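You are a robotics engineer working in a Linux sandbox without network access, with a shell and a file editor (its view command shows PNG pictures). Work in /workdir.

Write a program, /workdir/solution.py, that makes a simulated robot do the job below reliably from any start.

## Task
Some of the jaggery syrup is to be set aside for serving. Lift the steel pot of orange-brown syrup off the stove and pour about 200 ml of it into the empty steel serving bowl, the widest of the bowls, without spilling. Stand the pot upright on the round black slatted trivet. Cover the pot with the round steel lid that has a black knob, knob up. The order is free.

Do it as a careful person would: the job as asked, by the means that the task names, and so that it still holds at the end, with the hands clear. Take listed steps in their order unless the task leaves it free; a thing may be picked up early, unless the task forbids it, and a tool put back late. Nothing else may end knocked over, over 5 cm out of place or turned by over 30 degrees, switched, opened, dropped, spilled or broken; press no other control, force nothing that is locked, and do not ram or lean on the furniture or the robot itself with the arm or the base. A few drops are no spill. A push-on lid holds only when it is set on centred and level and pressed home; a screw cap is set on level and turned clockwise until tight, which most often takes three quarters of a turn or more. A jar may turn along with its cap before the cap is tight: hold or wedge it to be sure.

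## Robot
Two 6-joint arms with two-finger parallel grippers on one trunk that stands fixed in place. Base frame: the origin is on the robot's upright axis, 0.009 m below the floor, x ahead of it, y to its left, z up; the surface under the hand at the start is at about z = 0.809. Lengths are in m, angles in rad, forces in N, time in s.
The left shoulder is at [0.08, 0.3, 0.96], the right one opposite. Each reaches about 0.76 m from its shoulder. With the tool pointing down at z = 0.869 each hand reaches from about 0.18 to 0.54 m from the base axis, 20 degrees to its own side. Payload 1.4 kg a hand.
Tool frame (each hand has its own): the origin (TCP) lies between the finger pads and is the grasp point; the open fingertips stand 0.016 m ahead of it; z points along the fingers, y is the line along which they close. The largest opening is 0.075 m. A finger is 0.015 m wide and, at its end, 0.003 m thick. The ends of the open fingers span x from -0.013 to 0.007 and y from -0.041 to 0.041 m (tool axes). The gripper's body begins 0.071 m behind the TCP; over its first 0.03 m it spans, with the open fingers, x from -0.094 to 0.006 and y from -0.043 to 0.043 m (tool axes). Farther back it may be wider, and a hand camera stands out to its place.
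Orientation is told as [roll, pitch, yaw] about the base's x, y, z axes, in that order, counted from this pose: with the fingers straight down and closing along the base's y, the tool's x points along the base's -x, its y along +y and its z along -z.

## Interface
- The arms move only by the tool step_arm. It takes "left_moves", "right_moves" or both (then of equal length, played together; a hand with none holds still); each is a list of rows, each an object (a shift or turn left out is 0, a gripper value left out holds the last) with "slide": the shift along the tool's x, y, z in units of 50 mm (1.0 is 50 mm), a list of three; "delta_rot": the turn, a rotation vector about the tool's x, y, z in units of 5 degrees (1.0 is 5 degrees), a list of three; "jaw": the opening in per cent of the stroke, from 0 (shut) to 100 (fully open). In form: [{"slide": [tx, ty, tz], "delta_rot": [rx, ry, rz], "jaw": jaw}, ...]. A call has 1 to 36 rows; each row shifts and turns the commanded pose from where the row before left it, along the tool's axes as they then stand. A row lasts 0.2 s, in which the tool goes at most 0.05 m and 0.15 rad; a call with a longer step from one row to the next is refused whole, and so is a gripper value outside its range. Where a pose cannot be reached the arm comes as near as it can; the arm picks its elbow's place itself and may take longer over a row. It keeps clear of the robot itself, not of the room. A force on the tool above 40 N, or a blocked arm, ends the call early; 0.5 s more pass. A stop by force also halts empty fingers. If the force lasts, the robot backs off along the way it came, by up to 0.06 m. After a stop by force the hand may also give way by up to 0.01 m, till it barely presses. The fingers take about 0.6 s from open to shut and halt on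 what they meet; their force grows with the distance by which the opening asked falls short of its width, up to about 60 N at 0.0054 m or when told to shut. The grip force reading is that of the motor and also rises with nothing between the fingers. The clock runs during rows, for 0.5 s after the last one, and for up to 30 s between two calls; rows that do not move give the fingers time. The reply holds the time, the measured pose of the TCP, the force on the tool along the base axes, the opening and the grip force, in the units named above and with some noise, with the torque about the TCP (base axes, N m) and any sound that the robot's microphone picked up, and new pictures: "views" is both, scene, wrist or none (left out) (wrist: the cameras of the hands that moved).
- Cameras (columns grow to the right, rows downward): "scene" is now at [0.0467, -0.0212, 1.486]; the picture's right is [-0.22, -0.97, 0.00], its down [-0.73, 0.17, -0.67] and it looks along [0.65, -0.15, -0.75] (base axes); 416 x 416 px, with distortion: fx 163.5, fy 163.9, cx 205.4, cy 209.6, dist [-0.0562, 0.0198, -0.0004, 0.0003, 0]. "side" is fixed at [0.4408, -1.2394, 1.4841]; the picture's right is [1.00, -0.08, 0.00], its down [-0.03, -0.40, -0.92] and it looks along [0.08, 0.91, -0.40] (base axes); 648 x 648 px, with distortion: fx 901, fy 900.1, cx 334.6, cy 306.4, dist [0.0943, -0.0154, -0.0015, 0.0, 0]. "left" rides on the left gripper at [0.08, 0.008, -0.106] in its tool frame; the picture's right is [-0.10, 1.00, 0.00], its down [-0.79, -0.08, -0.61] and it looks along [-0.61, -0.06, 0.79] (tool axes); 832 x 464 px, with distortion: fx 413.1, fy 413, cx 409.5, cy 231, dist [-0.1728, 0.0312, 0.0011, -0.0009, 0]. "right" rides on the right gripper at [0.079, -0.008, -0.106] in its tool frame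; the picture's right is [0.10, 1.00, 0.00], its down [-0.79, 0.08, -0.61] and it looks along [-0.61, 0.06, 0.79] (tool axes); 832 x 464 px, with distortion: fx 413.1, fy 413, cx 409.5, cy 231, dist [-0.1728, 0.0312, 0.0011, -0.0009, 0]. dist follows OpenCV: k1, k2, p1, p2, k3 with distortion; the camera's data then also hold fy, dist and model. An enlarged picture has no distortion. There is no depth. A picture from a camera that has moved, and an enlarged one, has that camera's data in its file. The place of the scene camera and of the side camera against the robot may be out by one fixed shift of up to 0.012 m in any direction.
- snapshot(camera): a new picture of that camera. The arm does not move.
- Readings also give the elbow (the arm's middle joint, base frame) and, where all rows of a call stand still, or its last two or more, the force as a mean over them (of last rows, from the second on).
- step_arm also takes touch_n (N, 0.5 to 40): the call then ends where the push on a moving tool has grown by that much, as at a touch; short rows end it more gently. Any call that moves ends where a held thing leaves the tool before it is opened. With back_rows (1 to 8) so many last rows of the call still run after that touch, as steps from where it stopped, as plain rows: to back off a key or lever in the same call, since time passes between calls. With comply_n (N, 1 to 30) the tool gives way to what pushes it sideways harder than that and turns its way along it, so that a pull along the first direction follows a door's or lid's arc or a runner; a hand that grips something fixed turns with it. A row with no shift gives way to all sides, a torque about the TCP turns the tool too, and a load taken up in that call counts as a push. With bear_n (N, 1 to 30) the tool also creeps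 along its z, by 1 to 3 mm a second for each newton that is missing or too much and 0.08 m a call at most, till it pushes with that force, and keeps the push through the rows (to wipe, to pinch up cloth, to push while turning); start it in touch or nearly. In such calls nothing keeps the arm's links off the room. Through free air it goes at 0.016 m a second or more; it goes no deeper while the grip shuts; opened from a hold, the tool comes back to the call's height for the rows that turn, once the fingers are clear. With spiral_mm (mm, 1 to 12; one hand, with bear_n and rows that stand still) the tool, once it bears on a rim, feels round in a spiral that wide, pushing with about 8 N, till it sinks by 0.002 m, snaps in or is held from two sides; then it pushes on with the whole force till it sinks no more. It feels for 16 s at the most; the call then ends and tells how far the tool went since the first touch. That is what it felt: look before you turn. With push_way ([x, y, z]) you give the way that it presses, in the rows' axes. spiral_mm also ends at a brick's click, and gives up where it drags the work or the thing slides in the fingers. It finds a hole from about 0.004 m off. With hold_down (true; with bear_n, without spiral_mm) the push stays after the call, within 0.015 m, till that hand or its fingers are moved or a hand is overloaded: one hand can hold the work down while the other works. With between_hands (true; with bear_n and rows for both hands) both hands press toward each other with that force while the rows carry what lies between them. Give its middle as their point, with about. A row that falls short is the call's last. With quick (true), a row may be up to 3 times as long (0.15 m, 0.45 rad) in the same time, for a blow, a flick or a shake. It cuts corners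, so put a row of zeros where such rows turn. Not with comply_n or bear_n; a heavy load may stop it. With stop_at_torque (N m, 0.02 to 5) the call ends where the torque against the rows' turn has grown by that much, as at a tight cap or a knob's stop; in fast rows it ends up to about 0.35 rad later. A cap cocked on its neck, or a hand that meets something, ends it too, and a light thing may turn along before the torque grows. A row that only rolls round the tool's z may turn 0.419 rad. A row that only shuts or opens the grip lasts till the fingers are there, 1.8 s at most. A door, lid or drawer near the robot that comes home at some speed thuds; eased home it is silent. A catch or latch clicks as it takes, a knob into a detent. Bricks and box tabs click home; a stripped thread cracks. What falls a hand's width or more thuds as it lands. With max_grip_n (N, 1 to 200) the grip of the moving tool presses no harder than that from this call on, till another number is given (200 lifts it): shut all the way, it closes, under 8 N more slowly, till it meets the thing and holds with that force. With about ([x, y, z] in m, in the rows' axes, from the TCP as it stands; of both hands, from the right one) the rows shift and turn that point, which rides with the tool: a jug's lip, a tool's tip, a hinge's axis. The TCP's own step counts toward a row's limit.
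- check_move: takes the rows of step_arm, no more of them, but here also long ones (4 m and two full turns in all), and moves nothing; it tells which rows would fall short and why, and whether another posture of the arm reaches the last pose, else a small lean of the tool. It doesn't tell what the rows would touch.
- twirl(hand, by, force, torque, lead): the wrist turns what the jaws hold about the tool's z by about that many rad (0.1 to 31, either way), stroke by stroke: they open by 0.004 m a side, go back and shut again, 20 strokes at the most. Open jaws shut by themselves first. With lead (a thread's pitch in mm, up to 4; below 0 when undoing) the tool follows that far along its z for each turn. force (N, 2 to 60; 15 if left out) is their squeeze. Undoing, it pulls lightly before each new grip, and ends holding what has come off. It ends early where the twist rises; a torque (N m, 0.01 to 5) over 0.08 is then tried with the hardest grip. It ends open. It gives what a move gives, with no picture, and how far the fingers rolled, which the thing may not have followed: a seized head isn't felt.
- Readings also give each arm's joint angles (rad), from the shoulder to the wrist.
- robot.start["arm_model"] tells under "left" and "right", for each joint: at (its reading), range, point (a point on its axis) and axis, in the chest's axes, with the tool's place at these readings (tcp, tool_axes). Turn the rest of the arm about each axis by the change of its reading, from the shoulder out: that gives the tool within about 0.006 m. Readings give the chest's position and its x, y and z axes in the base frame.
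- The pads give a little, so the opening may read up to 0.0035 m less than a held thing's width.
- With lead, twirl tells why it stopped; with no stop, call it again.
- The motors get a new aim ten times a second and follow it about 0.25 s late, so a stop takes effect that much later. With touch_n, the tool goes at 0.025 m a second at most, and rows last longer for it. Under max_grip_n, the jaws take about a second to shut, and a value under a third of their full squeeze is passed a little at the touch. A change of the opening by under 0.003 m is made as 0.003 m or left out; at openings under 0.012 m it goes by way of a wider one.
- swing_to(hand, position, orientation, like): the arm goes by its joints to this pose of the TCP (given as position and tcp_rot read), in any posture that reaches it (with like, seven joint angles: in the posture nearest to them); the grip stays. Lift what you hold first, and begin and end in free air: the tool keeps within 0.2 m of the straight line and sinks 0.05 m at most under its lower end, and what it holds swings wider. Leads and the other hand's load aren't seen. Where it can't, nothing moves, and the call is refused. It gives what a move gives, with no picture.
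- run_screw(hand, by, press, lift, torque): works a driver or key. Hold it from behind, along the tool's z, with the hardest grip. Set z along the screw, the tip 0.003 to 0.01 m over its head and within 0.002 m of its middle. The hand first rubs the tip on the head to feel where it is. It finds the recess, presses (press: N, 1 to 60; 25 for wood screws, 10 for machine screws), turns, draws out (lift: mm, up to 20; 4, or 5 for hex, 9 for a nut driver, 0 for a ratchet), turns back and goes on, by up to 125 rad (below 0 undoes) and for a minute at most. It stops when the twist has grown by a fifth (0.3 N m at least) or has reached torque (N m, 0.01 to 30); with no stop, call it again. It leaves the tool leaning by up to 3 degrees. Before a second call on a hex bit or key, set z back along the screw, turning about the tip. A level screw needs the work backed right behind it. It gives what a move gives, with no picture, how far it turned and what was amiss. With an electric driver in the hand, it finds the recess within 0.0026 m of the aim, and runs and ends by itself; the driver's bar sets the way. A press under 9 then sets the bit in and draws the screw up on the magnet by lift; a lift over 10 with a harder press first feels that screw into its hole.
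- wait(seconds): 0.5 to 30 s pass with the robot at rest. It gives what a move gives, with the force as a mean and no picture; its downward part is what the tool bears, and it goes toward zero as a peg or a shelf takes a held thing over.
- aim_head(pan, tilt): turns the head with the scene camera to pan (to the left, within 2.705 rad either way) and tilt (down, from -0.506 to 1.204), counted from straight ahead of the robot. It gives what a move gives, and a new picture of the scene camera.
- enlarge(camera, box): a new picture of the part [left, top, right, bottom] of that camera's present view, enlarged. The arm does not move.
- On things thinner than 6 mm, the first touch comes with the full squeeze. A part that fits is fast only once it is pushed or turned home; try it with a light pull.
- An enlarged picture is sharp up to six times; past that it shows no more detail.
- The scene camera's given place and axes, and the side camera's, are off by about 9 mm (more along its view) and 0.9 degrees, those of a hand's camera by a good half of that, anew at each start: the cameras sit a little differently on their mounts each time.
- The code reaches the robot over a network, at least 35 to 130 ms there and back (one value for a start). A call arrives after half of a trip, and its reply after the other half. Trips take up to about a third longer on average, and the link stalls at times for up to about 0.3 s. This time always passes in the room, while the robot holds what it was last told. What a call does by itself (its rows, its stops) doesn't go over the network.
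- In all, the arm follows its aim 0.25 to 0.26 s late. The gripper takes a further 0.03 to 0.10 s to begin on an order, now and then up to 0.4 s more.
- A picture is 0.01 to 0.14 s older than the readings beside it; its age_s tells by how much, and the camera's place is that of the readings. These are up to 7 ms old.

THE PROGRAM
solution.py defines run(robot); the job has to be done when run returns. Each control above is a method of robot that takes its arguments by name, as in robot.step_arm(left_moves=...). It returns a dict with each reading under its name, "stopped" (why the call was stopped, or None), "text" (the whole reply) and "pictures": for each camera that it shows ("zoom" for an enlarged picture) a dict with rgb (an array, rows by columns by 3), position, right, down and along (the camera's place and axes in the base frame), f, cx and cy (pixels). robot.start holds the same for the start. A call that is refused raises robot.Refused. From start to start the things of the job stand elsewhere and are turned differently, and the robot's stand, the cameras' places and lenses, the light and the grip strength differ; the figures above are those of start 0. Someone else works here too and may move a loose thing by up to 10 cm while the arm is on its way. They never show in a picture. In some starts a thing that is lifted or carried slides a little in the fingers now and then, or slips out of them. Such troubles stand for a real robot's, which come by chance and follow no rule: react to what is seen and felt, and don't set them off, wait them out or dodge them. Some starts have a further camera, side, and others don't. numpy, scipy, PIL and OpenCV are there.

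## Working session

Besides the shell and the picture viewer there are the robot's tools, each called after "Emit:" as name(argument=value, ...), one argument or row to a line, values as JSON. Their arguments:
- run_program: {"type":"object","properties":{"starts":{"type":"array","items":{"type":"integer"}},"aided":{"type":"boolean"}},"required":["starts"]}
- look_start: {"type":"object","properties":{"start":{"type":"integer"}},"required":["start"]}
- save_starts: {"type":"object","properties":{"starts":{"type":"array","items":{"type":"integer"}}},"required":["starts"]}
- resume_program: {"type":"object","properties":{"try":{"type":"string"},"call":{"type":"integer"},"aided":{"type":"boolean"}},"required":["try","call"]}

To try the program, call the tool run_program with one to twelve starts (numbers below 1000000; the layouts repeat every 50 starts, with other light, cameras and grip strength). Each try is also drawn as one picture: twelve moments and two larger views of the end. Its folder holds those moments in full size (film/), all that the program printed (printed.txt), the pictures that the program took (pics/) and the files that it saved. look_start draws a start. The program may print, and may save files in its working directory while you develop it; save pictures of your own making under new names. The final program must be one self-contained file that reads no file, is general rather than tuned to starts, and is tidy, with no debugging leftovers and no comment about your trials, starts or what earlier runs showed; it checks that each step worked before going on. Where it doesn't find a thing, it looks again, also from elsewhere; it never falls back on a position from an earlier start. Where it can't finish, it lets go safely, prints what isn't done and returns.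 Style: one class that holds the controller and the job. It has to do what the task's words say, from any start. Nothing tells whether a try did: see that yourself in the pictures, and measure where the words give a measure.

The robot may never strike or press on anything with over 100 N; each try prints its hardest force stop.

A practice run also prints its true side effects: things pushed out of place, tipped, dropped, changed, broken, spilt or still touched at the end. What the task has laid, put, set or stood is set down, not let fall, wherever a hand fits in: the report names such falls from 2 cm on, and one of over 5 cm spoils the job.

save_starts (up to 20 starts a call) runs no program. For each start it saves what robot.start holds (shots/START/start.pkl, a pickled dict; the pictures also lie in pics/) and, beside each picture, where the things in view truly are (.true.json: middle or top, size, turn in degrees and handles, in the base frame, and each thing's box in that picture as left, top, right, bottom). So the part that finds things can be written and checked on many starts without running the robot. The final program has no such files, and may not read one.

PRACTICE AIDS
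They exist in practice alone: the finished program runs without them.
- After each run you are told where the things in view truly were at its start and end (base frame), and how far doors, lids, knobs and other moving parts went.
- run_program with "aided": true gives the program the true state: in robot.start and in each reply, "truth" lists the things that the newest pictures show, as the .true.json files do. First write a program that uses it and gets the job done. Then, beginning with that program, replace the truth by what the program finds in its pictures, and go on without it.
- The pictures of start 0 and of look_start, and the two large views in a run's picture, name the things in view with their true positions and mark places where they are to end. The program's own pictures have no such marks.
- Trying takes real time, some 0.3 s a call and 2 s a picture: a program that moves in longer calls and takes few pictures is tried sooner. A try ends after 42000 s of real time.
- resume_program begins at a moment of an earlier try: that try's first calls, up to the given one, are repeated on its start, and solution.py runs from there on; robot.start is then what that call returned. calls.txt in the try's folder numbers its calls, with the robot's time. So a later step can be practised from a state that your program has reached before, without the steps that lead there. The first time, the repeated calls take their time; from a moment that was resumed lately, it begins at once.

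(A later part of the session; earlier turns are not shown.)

View /tmp/m.png

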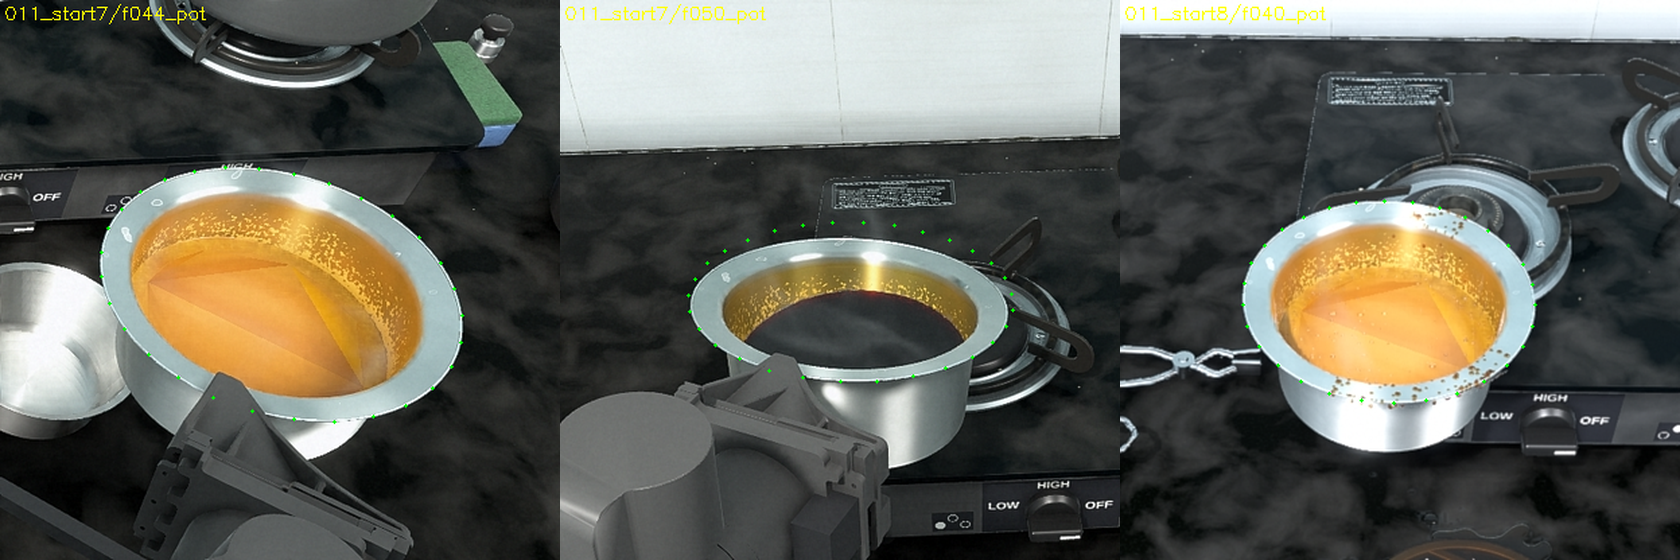

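```bash
cd /workdir && cat dev/p1.py
```

```text
"""Pour 200 ml of syrup into the serving bowl, stand the pot on the trivet and cover it.

Every thing of the job has a round rim of known size, so one picture gives its place and
tilt. A hand's camera guides each grasp. The head camera watches what is carried together
with its goal, and reads the amount poured from the level in the bowl. The soft joints are
led with a model of load and friction that is learnt from the readings on the way.
"""
import math
from types import SimpleNamespace

import cv2
import numpy as np
from scipy import ndimage
from scipy.spatial.transform import Rotation

UP = np.array([0.0, 0.0, 1.0])
DEG = math.pi / 180

# Things: circles as (radius, height over the rim), the rim first; the rim's height over the foot.
CIRCLES = {
    "pot": ((0.0902, 0.0), (0.0735, -0.004), (0.0685, -0.0700)),
    "bowl": ((0.0637, 0.0),),
    "trivet": ((0.0763, 0.0), (0.0705, 0.0)),
    "lid": ((0.0920, 0.0),),
}
HEIGHT = {"pot": 0.074, "bowl": 0.0545, "trivet": 0.015, "lid": 0.005}
BOWL_DEPTH, BOWL_FLOOR_RADIUS, BOWL_FLARE = 0.0538, 0.0470, 0.225
KNOB_HEIGHT = 0.016
WANTED_ML = 200.0
SYRUP_N_PER_ML = 0.012
# Weights of the pot (N), and the tilts (degrees) at which it is not yet pouring.
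SAFE_TILTS = (6.0, 8.5, 13.0), (35.0, 25.0, 4.0)
# How far before its burner the pot's middle has to be for the flange to pass the stove's edge.
STOVE_DISTANCE = 0.249

# Grips: the point to take and the weight's centre (in the rim's axes, x along the fingers), a first
# guess of the weight (N), the opening to come with (per cent) and the gaps that tell of a hold.
GRIPS = {
    "pot": SimpleNamespace(point=np.array([-0.089, 0.0, -0.001]), weight_centre=-0.05 * UP,
                           weight=8.5, opening=50, gaps=(0.0008, 0.007)),
    "lid": SimpleNamespace(point=np.array([-0.004, 0.0, KNOB_HEIGHT + 0.002]), weight_centre=0 * UP,
                           weight=1.7, opening=70, gaps=(0.016, 0.03)),
}

# Looking: pan and tilt of the head, and the heights at which to seek the counter and, over it, the stove.
HEAD_POSES = ((0.0, 0.88), (0.0, 0.88), (-0.35, 0.95), (0.35, 0.95), (0.0, 0.65))
CAMERA_AXES = ("right", "down", "along")
COUNTER_HEIGHTS = np.array([0.775, 0.80, 0.825])
STOVE_HEIGHTS = np.array([0.12, 0.145, 0.17])

# Arms: link lengths, joint stiffness (N m / rad) and a first guess of joint friction (N m).
SIDE = {"left": -1, "right": 1}
SHOULDER_OFFSET, UPPER_ARM, FOREARM, WRIST = 0.02, 0.264, 0.2523, 0.0739
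ELBOW_STRAIGHT = 0.2402
WRIST_TO_TCP = np.array([0.0437, 0.0, 0.1666])
STIFFNESS = np.array([80.0, 80.0, 80.0, 10.0, 10.0, 10.0])
FRICTION = np.array([0.35, 0.8, 0.5, 0.08, 0.045, 0.04])
LOAD_FRICTION = np.array([0.0, 0.12, 0.12, 0.03, 0.03, 0.03])
MODEL_DOUBT = np.array([0.0] + [0.25] * 6 + [0.4] * 6)
ROW_SECONDS = 0.2
FINGERS_DOWN = np.diag([-1.0, 1.0, -1.0])
HAND_CAMERA = np.array([0.08, 0.0, -0.106])
FINGERTIPS = np.array([[0.003, -0.039, 0.013], [0.003, 0.039, 0.013]])


def unit(v):
    return v / np.linalg.norm(v, axis=-1, keepdims=True)


def turn(rotvec):
    return Rotation.from_rotvec(rotvec).as_matrix()


def turn_of(matrix):
    return Rotation.from_matrix(matrix).as_rotvec()


def turn_onto(a, b):
    """The shortest rotation that takes the direction a to b."""
    axis = np.cross(a, b)
    sine = np.linalg.norm(axis)
    return turn(axis * math.atan2(sine, a @ b) / max(sine, 1e-9))


def heading(angle):
    return np.array([math.cos(angle), math.sin(angle), 0.0])


def bearing(v):
    return math.atan2(v[1], v[0])


def apart(a, b):
    """Distance of two places, seen from above."""
    return math.hypot(a[0] - b[0], a[1] - b[1])


def lean(normal):
    return math.acos(min(1.0, normal[2]))


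def project(pic, points):
    """Pixels (column, row) of points of the base frame; far outside for those out of view."""
    d = points - pic["position"]
    depth = np.maximum(d @ pic["along"], 1e-3)
    x, y = d @ pic["right"] / depth, d @ pic["down"] / depth
    if pic.get("dist") is not None:
        k1, k2, p1, p2, k3 = pic["dist"]
        r2 = np.minimum(x * x + y * y, 4.0)
        gain = 1 + r2 * (k1 + r2 * (k2 + r2 * k3))
        x, y = (x * gain + 2 * p1 * x * y + p2 * (r2 + 2 * x * x),
                y * gain + 2 * p2 * x * y + p1 * (r2 + 2 * y * y))
    return np.stack([pic["cx"] + pic["f"] * x, pic["cy"] + pic.get("fy", pic["f"]) * y], -1)


def sample(image, pixels):
    """Values of an image at a grid of pixels, zero outside it."""
    pixels = np.clip(pixels, -9, 9999).astype(np.float32)
    return cv2.remap(image, pixels[..., 0], pixels[..., 1], cv2.INTER_LINEAR)


def blurred(pic, sigma):
    return cv2.GaussianBlur(pic["rgb"].astype(np.float32), (0, 0), sigma)


def circle(radius, normal=UP, height=0.0, count=120):
    angles = np.linspace(0, 2 * math.pi, count, endpoint=False)[:, None]
    normal = normal[..., None, :]
    u = unit(np.cross([0.0, 1.0, 0.0], normal))
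    return radius * (np.cos(angles) * u + np.sin(angles) * np.cross(normal, u)) + height * normal


def normal_of(state):
    """A rim's state is its centre and the slopes of its axis, five numbers."""
    return unit(np.concatenate([state[..., 3:], np.ones_like(state[..., :1])], -1))


def outline(pic, points):
    """Pixels of closed curves, and their outward directions when seen from above."""
    pixels = project(pic, points)
    along = np.roll(pixels, -1, -2) - np.roll(pixels, 1, -2) + 1e-9
    return pixels, unit(np.stack([-along[..., 1], along[..., 0]], -1))


def edge_field(pic, sigma):
    """Edge directions as doubled angles, with weak and strong edges counting much alike."""
    gy, gx = np.gradient(np.sqrt(blurred(pic, sigma) + 4), axis=(0, 1))
    xx, xy, yy = (gx * gx).mean(2), (gx * gy).mean(2), (gy * gy).mean(2)
    return np.dstack([xx - yy, 2 * xy]) / (xx + yy + (0.3 / sigma) ** 2)[..., None] ** 0.85


def match(pic, field, name, states):
    """How well the picture's edges run along a thing's circles, for many possible states."""
    total = 0.0
    for radius, height in CIRCLES[name]:
        spokes = circle(radius, normal_of(states), height, 40)
        pixels, out = outline(pic, states[:, None, :3] + spokes)
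        edge = sample(field, pixels)
        along = edge[..., 0] * (out[..., 0] ** 2 - out[..., 1] ** 2) + edge[..., 1] * 2 * out.prod(-1)
        if height < -0.02:
            along *= (spokes[..., :2] * (pic["position"] - states[:, None, :3])[..., :2]).sum(-1) > 0
        total = total + along.mean(1)
    return total


def best_states(states, scores, spacing, count):
    scores, found = scores.copy(), []
    while len(found) < count and np.isfinite(scores.max()):
        found.append(states[scores.argmax()])
        scores[np.linalg.norm(states[:, :3] - found[-1][:3], axis=1) < spacing] = -np.inf
    return found


def nearest_edges(image, pixels, out, reach, falling):
    """For each point of an outline, the offset of a clear edge near it, and whether there is one."""
    offsets = np.arange(-reach - 1, reach + 1.01, 0.25)
    line = pixels[:, None] + out[:, None] * offsets[:, None]
    step = sample(image, line - 0.5 * out[:, None]) - sample(image, line + 0.5 * out[:, None])
    strength = np.maximum(step.mean(2), 0) if falling else np.sqrt((step ** 2).mean(2))
    strength = ndimage.gaussian_filter1d(strength, 1.5, axis=1)
    peak = (strength >= ndimage.maximum_filter1d(strength, 7, axis=1)) & (np.abs(offsets) <= reach)
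    merit = (peak & (strength > 3)) * np.sqrt(strength) / (1 + (offsets / reach) ** 2)
    inside = ((line > 1) & (line < np.array(image.shape[1::-1]) - 2)).all((1, 2))
    return offsets[merit.argmax(1)], inside & (merit.max(1) > 0)


def refine_rim(pic, image, name, start, prior, spread, reach):
    """Fits centre and tilt (five numbers) to the edges; gives them and the share of the rim seen."""
    def rim(x):
        return x[:3] + circle(CIRCLES[name][0][0], normal_of(x))

    x = start.copy()
    for window in np.geomspace(reach, 1.5, 7):
        pixels, out = outline(pic, rim(x))
        offset, found = nearest_edges(image, pixels, out, window, name == "trivet")
        slopes = np.stack([((project(pic, rim(x + 1e-5 * e)) - pixels) * out).sum(1) / 1e-5
                           for e in np.eye(5)], 1)
        step = np.zeros(5)
        for scale in (0.6, 0.4, 0.25, 0.2):
            weight = found / (1 + ((offset - slopes @ step) / (scale * window + 0.2)) ** 2) ** 2
            step = np.linalg.solve(slopes.T * weight @ slopes + np.diag(spread ** -2),
                                   slopes.T @ (weight * offset) + (prior - x) / spread ** 2)
        x += step
    return x, float((found * np.exp(-((offset - slopes @ step) / 0.7) ** 4)).mean())


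def fit_rim(pic, name, centre, normal=UP, span=0.02, depth=0.02, tilt=0.05):
    """The rim of a thing near a guess that is unsure by span across the view, by depth along it
    and by tilt in its slope. With no depth the thing is taken to keep its height."""
    ray = centre - pic["position"]
    distance = ray @ pic["along"]
    step = max(0.0022, span / 12, distance / pic["f"])
    sigma = 0.8 * step * pic["f"] / distance
    radius = CIRCLES[name][0][0]
    ray = unit(ray)
    across = unit(np.cross(ray, UP))
    axes = np.eye(5)
    axes[:3, :3] = across, np.cross(ray if depth else UP, across), ray
    steps = np.array([step, step, min(depth, step * distance / radius), *[min(tilt, step / radius)] * 2])

    def lattice(*counts):
        ranges = [np.arange(-n, n + 1) if size else [0] for n, size in zip(counts, steps)]
        return np.stack(np.meshgrid(*ranges), -1).reshape(-1, 5) * steps @ axes

    prior = np.r_[centre, normal[:2] / normal[2]]
    wide = math.ceil(span / step)
    states = prior + lattice(wide, wide, round(depth / (steps[2] + 1e-9)), 0, 0)
    coarse, fine = edge_field(pic, sigma), edge_field(pic, max(0.8, sigma / 2))
    spread = np.array([span, span, depth, tilt, tilt]) / 2 + 1e-6
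    image, around, fits = blurred(pic, 0.7), lattice(1, 1, 1, 1, 1), []
    for state in best_states(states, match(pic, coarse, name, states), 2.5 * step, 4):
        for field, scale in ((coarse, 1.0), (coarse, 0.7), (coarse, 0.5), (fine, 0.5), (fine, 0.3), (fine, 0.2)):
            near = state + scale * around
            state = near[match(pic, field, name, near).argmax()]
        fits += [refine_rim(pic, image, name, state, prior, spread, reach) for reach in (2.5, 5.0)]
    states, seen = map(np.array, zip(*fits))
    best = (seen + match(pic, fine, name, states)).argmax()
    return SimpleNamespace(centre=states[best, :3], normal=normal_of(states[best]), seen=seen[best])


def likeness(pic, name, centres):
    """From 0 to 1, how far the colours inside rims at these centres suit the thing."""
    image = blurred(pic, 0.6)
    radius = CIRCLES[name][0][0]

    def colours(*radii, height=0.0):
        points = np.vstack([circle(r, UP, height, 16) for r in radii])
        return sample(image, project(pic, centres[:, None] + points))

    inner = colours(0.3 * radius, 0.55 * radius, 0.75 * radius)
    if name == "pot":
        red, green, blue = np.moveaxis(inner, -1, 0)
        return np.clip(2 * ((red > 1.5 * blue + 8) & (red > 1.12 * green)).mean(1), 0, 1)
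    light = inner.mean((1, 2))
    if name == "trivet":
        stripes = inner.mean(2).std(1) / (light + 5)
        return np.clip((130 - light) / 30, 0, 1) * np.clip(stripes / 0.25, 0, 1)
    ground = np.percentile(colours(1.3 * radius).mean(2), 40, axis=1)
    steel = np.clip((light - ground - 25) / 40, 0, 1)
    if name == "lid":
        knob = colours(0.004, height=KNOB_HEIGHT).mean((1, 2))
        return steel * np.clip((0.85 - knob / (light + 1)) / 0.25, 0, 1)
    return steel


def candidates(pic, name, heights, count=3):
    """The likeliest places of a thing whose rim lies at about one of these heights."""
    xs = np.arange(0.2, 1.0 if name == "pot" else 0.76, 0.006)
    ys = np.arange(-0.62, 0.62, 0.006)
    field = edge_field(pic, 0.8)
    layers = [np.stack(np.meshgrid(xs, ys, z, 0.0, 0.0), -1).reshape(-1, 5) for z in heights]
    scores = np.hstack([match(pic, field, name, layer) for layer in layers])
    keep = np.argsort(scores)[-2000:]
    states = np.vstack(layers)[keep]
    scores = scores[keep] * (0.1 + likeness(pic, name, states[:, :3]))
    return [state[:3] for state in best_states(states, scores, 0.06, count)]


def syrup_in(pic, bowl):
    """Millilitres in the bowl, from the line where the dark syrup meets the bright far wall."""
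    depths = np.arange(0.002, 0.048, 0.0002)
    spokes = circle(1.0, bowl.normal)
    spokes = spokes[spokes @ unit((bowl.centre - pic["position"]) * [1, 1, 0]) > 0.25]
    wall = (bowl.centre + (depths - BOWL_DEPTH)[:, None] * bowl.normal
            + spokes[:, None] * (BOWL_FLOOR_RADIUS + BOWL_FLARE * depths)[:, None])
    green = sample(blurred(pic, 0.6), project(pic, wall))[..., 1]
    above, below = green[:, 16:], green[:, :-16]
    edge = (below < 0.62 * above) * np.maximum(green[:, 10:-6] - green[:, 6:-10], 0) / (above + 20)
    best = ndimage.gaussian_filter1d(edge.sum(0), 1.0).argmax()
    if (edge[:, best] > 0.1).sum() < 9:
        return None
    depth = depths[best + 8]
    top = BOWL_FLOOR_RADIUS + BOWL_FLARE * depth
    return 1e6 * math.pi * depth * (top ** 2 + top * BOWL_FLOOR_RADIUS + BOWL_FLOOR_RADIUS ** 2) / 3 - 2


def camera_offset(pic, pose):
    """The shift of a hand's camera (tool axes) that puts the open fingertips where they show
    against a bright wall, or None if they don't stand out."""
    position, rotation = pose
    grey = blurred(pic, 0.8).mean(2)
    rows, columns = np.indices(grey.shape)
    tips = position + FINGERTIPS @ rotation.T
    shown = []
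    for tip, way in zip(project(pic, tips), project(pic, tips + 0.01 * rotation[:, 2])):
        near = np.hypot(columns - tip[0], rows - tip[1]) < 0.12 * pic["f"]
        dark, bright = np.percentile(grey[near], [1, 55])
        labels, _ = ndimage.label(near & (grey < (dark + bright) / 2))
        if dark > 0.6 * bright:
            return None
        finger = np.argwhere(labels == 1 + np.bincount(labels.ravel())[1:].argmax())[:, ::-1]
        ahead = finger @ unit(way - tip)
        shown.append(finger[ahead > np.sort(ahead)[-3:].mean() - 0.02 * pic["f"]].mean(0))
    shift = np.zeros(3)
    for _ in range(4):
        pixels = project(pic, tips - rotation @ shift)
        slopes = np.stack([(project(pic, tips - rotation @ (shift + 1e-5 * e)) - pixels).ravel() / 1e-5
                           for e in np.eye(3)], 1)
        miss = (shown - pixels).ravel()
        shift += np.linalg.lstsq(slopes, miss, rcond=None)[0]
    return shift if np.abs(miss).max() < 5 and np.linalg.norm(shift) < 0.022 else None
```

```bash
cd /workdir && sed -n 1,420p dev/p2.py
```

```text
def tool_axes(azimuth, dip, roll=0.0):
    """Axes of a tool that points this way, so far under the horizon, and is rolled so far."""
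    return turn(azimuth * UP) @ turn([0, math.pi / 2 + dip, 0]) @ turn(roll * UP)


def upright(axes):
    return turn(bearing(axes[:, 0]) * UP)


def wrist_of(arm, pose):
    return pose[0] - pose[1] @ WRIST_TO_TCP - arm.shoulder


def joints_for(arm, pose):
    """Joint angles for a pose of the tool, and the room left to the arm's limits (mm or degrees)."""
    wrist, (x, _, z) = wrist_of(arm, pose), pose[1].T
    ahead = heading(bearing(wrist))
    aside = math.asin(np.clip(z @ np.cross(UP, ahead), -1, 1))
    dip = math.atan2(-z[2], z @ ahead)
    out, up = wrist @ ahead - SHOULDER_OFFSET - WRIST * math.cos(dip), wrist[2] + WRIST * math.sin(dip)
    span, slope = math.hypot(out, up), math.atan2(up, out)
    upper, fore = (math.acos(np.clip((a * a + span * span - b * b) / (2 * a * span), -1, 1))
                   for a, b in ((UPPER_ARM, FOREARM), (FOREARM, UPPER_ARM)))
    shoulder, elbow = math.pi / 2 - slope - upper, ELBOW_STRAIGHT + upper + fore
    unrolled = -ahead * math.sin(dip) - UP * math.cos(dip)
    roll = math.atan2(x @ np.cross(z, unrolled), x @ unrolled)
    joints = np.array([arm.side * bearing(wrist), shoulder, elbow, math.pi / 2 + dip - shoulder - elbow,
                       math.pi / 2 - arm.side * aside, arm.side * roll])
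    room = min(np.minimum(joints - arm.low, arm.high - joints).min() / DEG - 5,
               (joints[3] - arm.low[3]) / DEG - 15, 75 - abs(aside) / DEG,
               1000 * (UPPER_ARM + FOREARM - span), 500 * (wrist @ ahead - 0.14))
    return joints, room


def chain(arm, joints):
    """The tool's pose at these joint angles, a point on each joint's axis, and the axes."""
    ahead = heading(arm.side * joints[0])
    left = np.cross(UP, ahead)
    upper, fore, hand, unrolled = (ahead * math.sin(a) + UP * math.cos(a) for a in (
        joints[1], joints[1:3].sum() - ELBOW_STRAIGHT, joints[1:4].sum(), joints[1:4].sum() + math.pi / 2))
    points = arm.shoulder + np.cumsum([0 * UP, SHOULDER_OFFSET * ahead, UPPER_ARM * upper,
                                       FOREARM * fore, WRIST * hand, 0 * UP], 0)
    z = hand * math.sin(joints[4]) + arm.side * left * math.cos(joints[4])
    x = turn(arm.side * joints[5] * z) @ unrolled
    rotation = np.column_stack([x, np.cross(z, x), z])
    axes = np.array([arm.side * UP, left, left, left, arm.side * unrolled, arm.side * z])
    return (points[-1] + rotation @ WRIST_TO_TCP, rotation), points, axes


def way_between(arm, start, end, speed):
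    """Poses for rows that start and stop softly; the wrist goes round the shoulder, not through it."""
    a, b = wrist_of(arm, start), wrist_of(arm, end)
    sweep = bearing(b) - bearing(a)
    back = turn(-sweep * UP)
    twist = turn_of(start[1].T @ back @ end[1])
    length = np.linalg.norm(end[0] - start[0]) + 0.3 * np.linalg.norm(twist)
    count = max(3, math.ceil(max(length, 0.6 * math.sqrt(length)) / speed / ROW_SECONDS))
    poses = []
    for share in (1 - np.cos(np.linspace(0, math.pi, count + 1)[1:])) / 2:
        swept = turn(share * sweep * UP)
        rotation = swept @ start[1] @ turn(share * twist)
        poses.append((arm.shoulder + swept @ (a + share * (back @ b - a)) + rotation @ WRIST_TO_TCP, rotation))
    return poses


def rows_between(start, end):
    """Rows of step_arm that lead from one pose to another."""
    shift, twist = end[0] - start[0], turn_of(start[1].T @ end[1])
    count = 1 + int(max(np.linalg.norm(shift) / 0.048, np.linalg.norm(twist) / 0.145))
    return [{"slide": (shift @ start[1] @ turn(twist * k / count) / count / 0.05).tolist(),
             "delta_rot": (twist / count / (5 * DEG)).tolist()} for k in range(count)]


def torque_terms(arm, joints):
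    """What weight, friction and steady offsets (the arm's model) each add to the joints' torques."""
    (position, rotation), points, axes = chain(arm, joints)
    lever = (np.cross(position + rotation @ arm.load_centre - points, UP) * axes).sum(1)
    friction = FRICTION + LOAD_FRICTION * np.abs(arm.model[0] * lever)
    return np.column_stack([lever, np.diag(friction * arm.sliding), np.diag(FRICTION)]), friction


def pot_grasp(centre, azimuth):
    """The tool lies along the sloping flange, with its camera to the left."""
    return centre + turn(azimuth * UP) @ GRIPS["pot"].point, tool_axes(azimuth, 10 * DEG, math.pi / 2)


def lid_grasp(centre, azimuth, dip):
    return centre + turn(azimuth * UP) @ GRIPS["lid"].point, tool_axes(azimuth, dip)


def pouring_pose(bowl, azimuth, tilt):
    """Centre and axes of the pot's rim when it is rolled to the left with its lip over the bowl."""
    axes = turn(azimuth * UP) @ turn([-tilt, 0, 0])
    height = HEIGHT["pot"] * math.cos(tilt) - 0.02 * math.sin(tilt) + 0.028
    lip = bowl + height * UP - 0.012 * heading(azimuth + math.pi / 2)
    return lip - CIRCLES["pot"][0][0] * axes[:, 1], axes


class SyrupServer:
    """The controller of both arms and the job."""

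    def __init__(self, robot):
        self.robot = robot
        self.readings = robot.start
        self.arms = [self.describe_arm(hand) for hand in SIDE]
        self.head_view = None
        self.head_tilt_error = np.eye(3)
        self.things = {}
        self.counter_height = self.burner = None
        self.grip = None
        self.poured = 0.0
        self.pour_tilt = 0.0
        self.stove_distance = STOVE_DISTANCE

    # Arms

    def describe_arm(self, hand):
        model = self.readings["arm_model"][hand]
        low, high = np.delete(model["range"], 2, 0).T
        shoulder = np.r_[model["point"][0][:2], model["point"][1][2]] + self.readings["chest position"]
        arm = SimpleNamespace(hand=hand, side=SIDE[hand], low=low, high=high, shoulder=shoulder,
                              model=np.r_[0.0, [0.85] * 6, [0.0] * 6], doubt=np.diag(MODEL_DOUBT ** 2),
                              sliding=np.zeros(6), load_centre=np.zeros(3), camera_shift=None)
        arm.aim = self.pose(arm)
        return arm

    def pose(self, arm):
        rotation = Rotation.from_euler("xyz", self.readings[arm.hand + "_tcp_rot"]).as_matrix()
        return np.array(self.readings[arm.hand + "_position"]), rotation @ FINGERS_DOWN

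    def aim_for(self, arm, joints):
        """The pose to command so that the soft joints come to these angles."""
        joints = joints + torque_terms(arm, joints)[0] @ arm.model / STIFFNESS
        joints[2] = max(joints[2], ELBOW_STRAIGHT + 0.12)
        return chain(arm, np.clip(joints, arm.low + 0.02, arm.high - 0.02))[0]

    def play(self, arm, rows):
        for first in range(0, len(rows), 36):
            self.readings = self.robot.step_arm(**{arm.hand + "_moves": rows[first:first + 36]})
            lost = self.grip and self.gap(arm) < GRIPS[self.grip.name].gaps[0]
            if lost:
                self.forget_load()
            if self.readings["stopped"]:
                arm.aim = self.aim_for(arm, joints_for(arm, self.pose(arm))[0])
            if lost or self.readings["stopped"]:
                raise RuntimeError("the load left the fingers" if lost else self.readings["stopped"])

    def gap(self, arm):
        return self.readings[arm.hand + "_finger_gap"]

    def set_jaw(self, arm, opening):
        self.play(arm, [{"jaw": opening}] * 2)

    def move(self, arm, pose, speed=0.12, weight=None, free=True):
        """Leads the tool to a pose, while the weight that it bears may change. Only a move that
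        ends in free air teaches the model."""
        start = self.pose(arm)
        way = way_between(arm, start, pose, speed)
        weights = np.linspace(arm.model[0], arm.model[0] if weight is None else weight, len(way) + 1)
        joints, rows = joints_for(arm, start)[0], []
        for step, arm.model[0] in zip(way, weights[1:]):
            before, joints = joints, joints_for(arm, step)[0]
            arm.sliding = np.clip(arm.sliding + (joints - before) / 0.0015, -1, 1)
            last, arm.aim = arm.aim, self.aim_for(arm, joints)
            rows += rows_between(last, arm.aim)
        self.play(arm, rows)
        if free:
            self.learn(arm)

    def learn(self, arm):
        """A Kalman step on the arm's model, from how far the joints rest off their command."""
        joints = joints_for(arm, self.pose(arm))[0]
        terms, friction = torque_terms(arm, joints)
        torques = STIFFNESS * (joints_for(arm, arm.aim)[0] - joints)
        arm.doubt += np.diag(np.r_[0.04 * arm.model[0], [0.02] * 6, [0.2] * 6] ** 2)
        noise = np.diag((friction * (1.15 - np.abs(arm.sliding))) ** 2)
        gain = arm.doubt @ terms.T @ np.linalg.inv(terms @ arm.doubt @ terms.T + noise)
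        arm.model += gain @ (torques - terms @ arm.model)
        arm.doubt -= gain @ terms @ arm.doubt

    def settle(self, arm, pose, speed=0.12, within=0.003):
        for _ in range(3):
            self.move(arm, pose, speed)
            if np.linalg.norm(self.pose(arm)[0] - pose[0]) < within:
                return

    def park(self, arm):
        """Lifts the empty hand and takes it to its own side, out of the head's view."""
        position, rotation = self.pose(arm)
        if position[2] < 0.98:
            self.move(arm, (np.r_[position[:2], 1.0] - 0.03 * rotation[:, 2] * [1, 1, 0], rotation), 0.15, free=False)
        arm.aim = arm.shoulder + [0.02, -0.32 * arm.side, 0.09], tool_axes(-1.5 * arm.side, 1.2)
        self.readings = self.robot.swing_to(
            hand=arm.hand, position=arm.aim[0].tolist(), like=np.insert(joints_for(arm, arm.aim)[0], 2, 0).tolist(),
            orientation=Rotation.from_matrix(arm.aim[1] @ FINGERS_DOWN).as_euler("xyz").tolist())

    # Eyes

    def levelled(self, pic):
        axes = np.column_stack([self.head_view[key] for key in CAMERA_AXES])
        return {**pic, **{key: axes @ self.head_tilt_error @ axes.T @ pic[key] for key in CAMERA_AXES}}

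    def close_up(self, centre, half=0.16):
        view = self.levelled(self.head_view)
        size = np.array(view["rgb"].shape[1::-1])
        width = min(round(2 * half * view["f"] / np.linalg.norm(centre - view["position"])), size.min())
        corner = np.clip(np.round(project(view, centre) - width / 2), 0, size - width)
        box = [int(v) for v in (*corner, *(corner + width))]
        return self.levelled(self.robot.enlarge(camera="scene", box=box)["pictures"]["zoom"])

    def find(self, name, *feet):
        """Looks about for a thing whose foot is at about one of these heights."""
        heights = np.array(feet) + HEIGHT[name]
        for pan, tilt in HEAD_POSES:
            self.readings = self.robot.aim_head(pan=pan, tilt=tilt)
            self.head_view = self.readings["pictures"]["scene"]
            for centre in candidates(self.levelled(self.head_view), name, heights):
                pic = self.close_up(centre)
                rim = fit_rim(pic, name, centre, span=0.015, depth=0.06)
                if (rim.seen > 0.6 and np.abs(rim.centre[2] - heights).min() < 0.025
                        and likeness(pic, name, rim.centre[None])[0] > 0.3):
                    self.things[name] = rim
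                    return rim
        raise RuntimeError(f"the {name} is not to be seen")

    def survey(self):
        """Finds the things, and from their level rims the head camera's own tilt."""
        for arm in self.arms:
            self.park(arm)
        for name in ("bowl", "lid", "trivet"):
            self.find(name, *COUNTER_HEIGHTS)
        self.find("pot", *(self.things["bowl"].centre[2] - HEIGHT["bowl"] + STOVE_HEIGHTS))
        level = turn_onto(unit(sum(self.things[name].normal for name in ("bowl", "lid", "pot"))), UP)
        axes = np.column_stack([self.head_view[key] for key in CAMERA_AXES])
        self.head_tilt_error = axes.T @ level @ axes @ self.head_tilt_error
        eye = self.head_view["position"]
        for rim in self.things.values():
            rim.centre, rim.normal = eye + level @ (rim.centre - eye), UP
        self.counter_height = np.mean([self.things[name].centre[2] - HEIGHT[name] for name in ("bowl", "lid")])
        self.burner = self.things["pot"].centre - HEIGHT["pot"] * UP

    def still_there(self, name, pic=None, least=0.3):
        """Whether a thing that the arm may partly hide lies where it was last seen."""
        known = self.things[name]
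        rim = fit_rim(pic or self.close_up(known.centre), name, known.centre, known.normal, 0.008, 0, 0)
        if rim.seen < least or apart(rim.centre, known.centre) > 0.012:
            return False
        known.centre = rim.centre
        return True

    def hand_view(self, arm):
        pic = self.robot.snapshot(camera=arm.hand)["pictures"][arm.hand]
        if arm.camera_shift is None:
            return pic
        return {**pic, "position": pic["position"] + self.pose(arm)[1] @ arm.camera_shift}

    def raise_hand(self, arm, azimuth):
        """Brings the open hand high over the counter; the first time, it checks its camera there."""
        self.set_jaw(arm, 100)
        for dip in (25, 15, 5):
            self.move(arm, (arm.shoulder + 0.19 * UP + 0.48 * heading(azimuth), tool_axes(azimuth, dip * DEG)), 0.2)
            if arm.camera_shift is None:
                arm.camera_shift = camera_offset(self.hand_view(arm), self.pose(arm))
            if arm.camera_shift is not None:
                return

    def sight(self, arm, name, guess):
        """Where a level rim lies for this arm, and the turn from true directions to its readings."""
        position = self.pose(arm)[0]
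        rim = fit_rim(self.hand_view(arm), name, guess, span=0.045, depth=0.03, tilt=0.1)
        if rim.seen < 0.42 or lean(rim.normal) > 10 * DEG:
            raise RuntimeError(f"the {name} is not where it was")
        skew = turn_onto(UP, rim.normal)
        return position + (rim.centre - position) @ skew, skew

    # Holding

    def grasp(self, arm, name, azimuth):
        """Shuts the fingers on a thing and notes how it lies in the hand."""
        self.set_jaw(arm, 0)
        spec, centre = GRIPS[name], self.things[name].centre
        position, rotation = self.pose(arm)
        if not spec.gaps[0] < self.gap(arm) < spec.gaps[1]:
            self.withdraw(arm, name)
            raise RuntimeError(f"the fingers missed the {name}")
        axes = turn_onto(UP, self.things[name].normal) @ turn(azimuth * UP)
        self.grip = SimpleNamespace(name=name, tool=axes.T @ rotation, home=(centre, axes),
                                    shift=centre + axes @ spec.point - position)
        if not self.still_there(name):
            self.grip.shift = np.zeros(3)
            self.track()
        arm.load_centre = (spec.weight_centre - spec.point) @ self.grip.tool
        arm.doubt[0, 0] = (0.3 * spec.weight) ** 2

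    def held_pose(self):
        """Centre and axes of the held thing's rim, as the head camera would see them."""
        position, rotation = self.pose(self.arm)
        axes = rotation @ self.grip.tool.T
        return position + self.grip.shift - axes @ GRIPS[self.grip.name].point, axes

    def tool_for(self, centre, axes):
        return centre + axes @ GRIPS[self.grip.name].point - self.grip.shift, axes @ self.grip.tool

    def best_azimuth(self, poses_at, liked):
        """The way to point the held thing, nearest to the liked one, that leaves the arm room."""
        def merit(azimuth):
            room = min(joints_for(self.arm, self.tool_for(*pose))[1] for pose in poses_at(azimuth))
            return min(room, 15) - 5 * abs(azimuth - liked)
        return max(np.arange(-120, 121, 2) * DEG, key=merit)

    def track(self, pic=None):
        """Corrects the grip's data by a look at the held thing; tells whether it was seen."""
        centre, axes = self.held_pose()
        pic = pic or self.close_up(centre)
        for span in (0.012, 0.045):
            rim = fit_rim(pic, self.grip.name, centre, axes[:, 2], span, 0.025, 0.1)
            if rim.seen > 0.5:
                break
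        else:
            return False
        position, rotation = self.pose(self.arm)
        axes = turn_onto(axes[:, 2], rim.normal) @ axes
        self.grip.tool = axes.T @ rotation
        self.grip.shift = rim.centre + axes @ GRIPS[self.grip.name].point - position
        return True

    def bring(self, centre, axes, within, speed=0.1):
        """Carries the held thing to a pose, till the head camera sees it there."""
        for _ in range(4):
            self.settle(self.arm, self.tool_for(centre, axes), speed, within)
            if not self.track():
                raise RuntimeError(f"the {self.grip.name} is not to be seen in the hand")
            seen_centre, seen_axes = self.held_pose()
            if (apart(seen_centre, centre) < within and abs(seen_centre[2] - centre[2]) < 2 * within
                    and np.linalg.norm(seen_axes[:, 2] - axes[:, 2]) < 2.5 * DEG):
                return
        if np.linalg.norm(seen_centre - centre) > within + 0.015:
            raise RuntimeError(f"the {self.grip.name} does not come to its place")

    def lift(self, height):
        """Takes over the held thing's weight, then raises it."""
        arm, spec = self.arm, GRIPS[self.grip.name]
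        centre, axes = self.held_pose()
        self.move(arm, self.tool_for(centre + 0.008 * UP, axes), 0.025, spec.weight, free=False)
        axes = upright(axes)
        self.move(arm, self.tool_for(centre + 0.04 * UP - 0.008 * axes[:, 0], axes), 0.06)
        self.bring(centre + height * UP - 0.025 * axes[:, 0], axes, 0.012)

    def set_down(self, centre):
        """Lowers the held thing till its support bears it, and lets go."""
        arm, name = self.arm, self.grip.name
        axes = upright(self.held_pose()[1])
        self.move(arm, self.tool_for(centre + 0.002 * UP, axes), 0.04, free=False)
        self.move(arm, self.tool_for(centre - 0.004 * UP, axes), 0.02, 0.0, free=False)
        self.forget_load()
        self.withdraw(arm, name)

    def forget_load(self):
        self.grip = None
        self.arm.model[0] = self.arm.doubt[0] = self.arm.doubt[:, 0] = 0.0

    def withdraw(self, arm, name):
        """Eases the joints, so that the hand won't spring, opens it and backs it off."""
        last, arm.aim = arm.aim, self.pose(arm)
        arm.sliding = np.zeros(6)
        self.play(arm, rows_between(last, arm.aim))
        self.set_jaw(arm, GRIPS[name].opening)
        position, rotation = self.pose(arm)
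        self.move(arm, (position - 0.07 * rotation[:, 2], rotation), 0.08)

    # The pot

    def take_pot(self):
        """Pinches the pot's flange, with the fingertips right up to its wall, and lifts it."""
        pot = self.find("pot", self.burner[2], self.counter_height + HEIGHT["trivet"]).centre

        def merit(option):
            arm, azimuth = option
            room = min(joints_for(arm, pot_grasp(pot - back * heading(azimuth), azimuth))[1] for back in (0.02, 0.08))
            suits = arm.hand == "left" and room > 0
            return min(room, 35) + 40 * suits - abs(azimuth - bearing(pot - arm.shoulder))

        self.arm, azimuth = max(((arm, a * DEG) for arm in self.arms for a in range(-90, 91, 2)), key=merit)
        arm = self.arm
        self.raise_hand(arm, bearing(pot - arm.shoulder))
        position, rotation = pot_grasp(pot, azimuth)
        self.move(arm, (position + rotation @ [0.04, 0, -0.08] + 0.05 * UP, rotation), 0.2)
        centre, skew = self.sight(arm, "pot", pot)
        position, rotation = pot_grasp(centre, azimuth)
        self.set_jaw(arm, GRIPS["pot"].opening)
        self.settle(arm, (position - 0.035 * rotation[:, 2], skew @ rotation))
        if not self.still_there("pot"):
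            raise RuntimeError("the pot is not where it was")
        self.move(arm, (position, skew @ rotation), 0.06, free=False)
        self.set_jaw(arm, 16)
        self.move(arm, (position + 0.007 * heading(azimuth), skew @ rotation), 0.04, free=False)
        self.grasp(arm, "pot", azimuth)
        self.lift(0.05)

    def carry_pot_over(self, place, azimuth):
        """Carries the pot level, higher than the stove and all that lies on the counter."""
        height = self.burner[2] + HEIGHT["pot"] + 0.045
        centre, axes = self.held_pose()
        self.move(self.arm, self.tool_for(np.r_[centre[:2], height], upright(axes)))
        self.bring(np.r_[place[:2], height], turn(azimuth * UP), 0.015)

    def hold_pot_clear(self):
        """Has the pot in hand before the stove, where it hides neither bowl nor trivet."""
        if self.grip is None:
            self.take_pot()
        azimuth = bearing(self.burner - self.arm.shoulder)
        self.carry_pot_over(self.burner - 0.17 * heading(azimuth), azimuth)

    def pour(self):
        """Pours, and tops up till a clear look at the bowl shows enough."""
        for _ in range(4):
            self.hold_pot_clear()
```

```bash
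cd /workdir && sed -n 420,900p dev/p2.py; cat dev/mk.sh; cat dev/nopour.py
```

```text
            self.hold_pot_clear()
            if not self.still_there("bowl", least=0.6):
                self.find("bowl", self.counter_height)
            bowl = self.things["bowl"]
            self.poured = syrup_in(self.close_up(bowl.centre, 0.11), bowl) or self.poured
            if self.poured > 0.92 * WANTED_ML:
                return
            azimuth = self.best_azimuth(lambda a: [pouring_pose(bowl.centre, a, t * DEG) for t in (0, 30, 55)],
                                        bearing(bowl.centre - self.head_view["position"]) - 10 * DEG)
            self.carry_pot_over(pouring_pose(bowl.centre, azimuth, 0)[0], azimuth)
            self.bring(*pouring_pose(bowl.centre + 0.025 * UP, azimuth, 5 * DEG), 0.012)
            try:
                self.tip_till_full(bowl, azimuth)
            finally:
                if self.grip:
                    self.tip_back(bowl, azimuth)
        raise RuntimeError("the bowl does not fill")

    def tip_till_full(self, bowl, azimuth):
        """Tips the pot by ever smaller steps. While no level shows, the weight lost stands in for it."""
        full_weight = self.arm.model[0] + SYRUP_N_PER_ML * self.poured
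        self.pour_tilt = max(self.pour_tilt, np.interp(self.arm.model[0], *SAFE_TILTS) * DEG)
        while self.poured < WANTED_ML - 5:
            if self.pour_tilt > 75 * DEG:
                raise RuntimeError("no more syrup comes")
            centre, axes = pouring_pose(bowl.centre, azimuth, self.pour_tilt)
            self.move(self.arm, self.tool_for(centre, axes), 0.08)
            pic = self.close_up(0.6 * centre + 0.4 * bowl.centre, 0.18)
            if not self.still_there("bowl", pic):
                raise RuntimeError("the bowl is not where it was")
            self.track(pic)
            weighed = (full_weight - self.arm.model[0]) / SYRUP_N_PER_ML
            self.poured = syrup_in(pic, bowl) or max(self.poured, weighed)
            self.pour_tilt += np.clip((WANTED_ML - self.poured - 10) / 70, 0.4, 2.0) * DEG

    def tip_back(self, bowl, azimuth):
        """Ends the flow, lets the lip drip off over the bowl, and levels the pot."""
        self.pour_tilt -= 2 * DEG
        self.move(self.arm, self.tool_for(*pouring_pose(bowl.centre, azimuth, 0.6 * self.pour_tilt)))
        self.readings = self.robot.wait(seconds=3)
        self.move(self.arm, self.tool_for(*pouring_pose(bowl.centre + 0.02 * UP, azimuth, 0)))

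    def stand_pot(self):
        """Sets the pot on the trivet, a little to the front where its flange would catch on the stove."""
        self.hold_pot_clear()
        trivet = self.find("trivet", self.counter_height).centre
        place = trivet + HEIGHT["pot"] * UP
        place[0] = np.clip(self.burner[0] - self.stove_distance, place[0] - 0.02, place[0])
        azimuth = self.best_azimuth(
            lambda a: [(place + off, turn(a * UP)) for off in (0, 0.18 * UP, -0.07 * heading(a))],
            bearing(place - self.arm.shoulder))
        self.carry_pot_over(place, azimuth)
        self.bring(place + 0.07 * UP, turn(azimuth * UP), 0.015)
        if not self.still_there("trivet", least=0.2):
            raise RuntimeError("the trivet is not where it was")
        self.bring(place + 0.025 * UP, turn(azimuth * UP), 0.005)
        self.set_down(place)
        self.park(self.arm)
        pot = self.find("pot", trivet[2])
        if apart(pot.centre, place) > 0.015 or lean(pot.normal) > 2.5 * DEG or pot.centre[2] < place[2] - 0.009:
            self.stove_distance += 0.008
            raise RuntimeError("the pot does not stand well on the trivet")

    # The lid

    def take_lid(self, pot):
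        """Takes the lid by its knob, as steeply as the arm can both here and over the pot."""
        lid = self.find("lid", self.counter_height, pot[2]).centre

        def merit(option):
            arm, dip = option
            poses = [lid_grasp(at + 0.04 * UP, bearing(at - arm.shoulder), dip) for at in (lid, pot)]
            camera_room = 1000 * (apart(poses[0][0] + poses[0][1] @ HAND_CAMERA, pot) - 0.115)
            return min(*(joints_for(arm, pose)[1] for pose in poses), camera_room, 10) + 3 * (arm.hand == "left") + dip

        self.arm, dip = max(((arm, dip * DEG) for arm in self.arms for dip in range(45, 61)), key=merit)
        arm, azimuth = self.arm, bearing(lid - self.arm.shoulder)
        self.raise_hand(arm, azimuth)
        centre, skew = lid, np.eye(3)
        for height in (0.08, 0.04):
            position, rotation = lid_grasp(centre, azimuth, dip)
            self.move(arm, (position + height * UP - 0.015 * heading(azimuth), skew @ rotation), 0.15)
            centre, skew = self.sight(arm, "lid", centre)
        position, rotation = lid_grasp(centre, azimuth, dip)
        self.set_jaw(arm, GRIPS["lid"].opening)
        self.move(arm, (position, skew @ rotation), 0.06, free=False)
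        self.grasp(arm, "lid", azimuth)
        self.lift(max(0.045, pot[2] + 0.045 - lid[2]))

    def cover_pot(self):
        pot = self.things["pot"]
        if self.grip is None:
            self.take_lid(pot.centre)
        axes = turn(bearing(pot.centre - self.arm.shoulder) * UP)
        self.bring(pot.centre + 0.045 * UP + [-0.03, 0.17, 0], axes, 0.015)
        if not self.still_there("pot", least=0.45):
            pot = self.find("pot", pot.centre[2] - HEIGHT["pot"])
        self.bring(pot.centre + 0.04 * UP, axes, 0.01)
        self.bring(pot.centre + 0.017 * UP, axes, 0.0025)
        self.set_down(pot.centre + 0.001 * UP)
        self.park(self.arm)
        lid = self.find("lid", self.counter_height, pot.centre[2])
        if apart(lid.centre, pot.centre) > 0.007 or lean(lid.normal) > 2 * DEG:
            raise RuntimeError("the lid does not sit well on the pot")

    # The job

    def attempt(self, step, tries):
        """Runs a step till it works; gives the last trouble if it never does."""
        trouble = None
        for _ in range(tries):
            try:
                if trouble and self.grip is None:
                    self.park(self.arm)
                step()
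                return None
            except (RuntimeError, self.robot.Refused) as error:
                trouble = str(error)
        return trouble

    def give_up(self):
        """Puts what is held back where it was taken, and clears the hand."""
        if self.grip:
            home, axes = self.grip.home
            centre = self.held_pose()[0]
            height = max(centre[2], self.burner[2] + HEIGHT[self.grip.name] + 0.045)
            for place in (centre, home):
                self.settle(self.arm, self.tool_for(np.r_[place[:2], height], axes))
                self.track()
            self.settle(self.arm, self.tool_for(home + 0.025 * UP, axes))
            self.set_down(home)
        self.park(self.arm)

    def run(self):
        steps = {"find the things": self.survey, "pour the syrup": self.pour,
                 "stand the pot on the trivet": self.stand_pot, "cover the pot": self.cover_pot}
        for done, step in enumerate(steps.values()):
            trouble = self.attempt(step, 5)
            if trouble:
                self.attempt(self.give_up, 2)
                print(f"Not done, as {trouble}: {', '.join(list(steps)[done:])}.")
                return
        print(f"Done: about {self.poured:.0f} ml are in the bowl, and the covered pot stands on the trivet.")


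def run(robot):
    SyrupServer(robot).run()
cd /workdir/dev; if [ "$1" = final ]; then cat p1.py p2.py > ../solution.py; else cat p1.py p2.py hook.py $1 > ../solution.py; fi; python3 -m py_compile ../solution.py

def _nop(self, bowl, azimuth): self.poured = 200.0; self.pour_tilt = 5 * DEG
SyrupServer.tip_till_full = _nop
```

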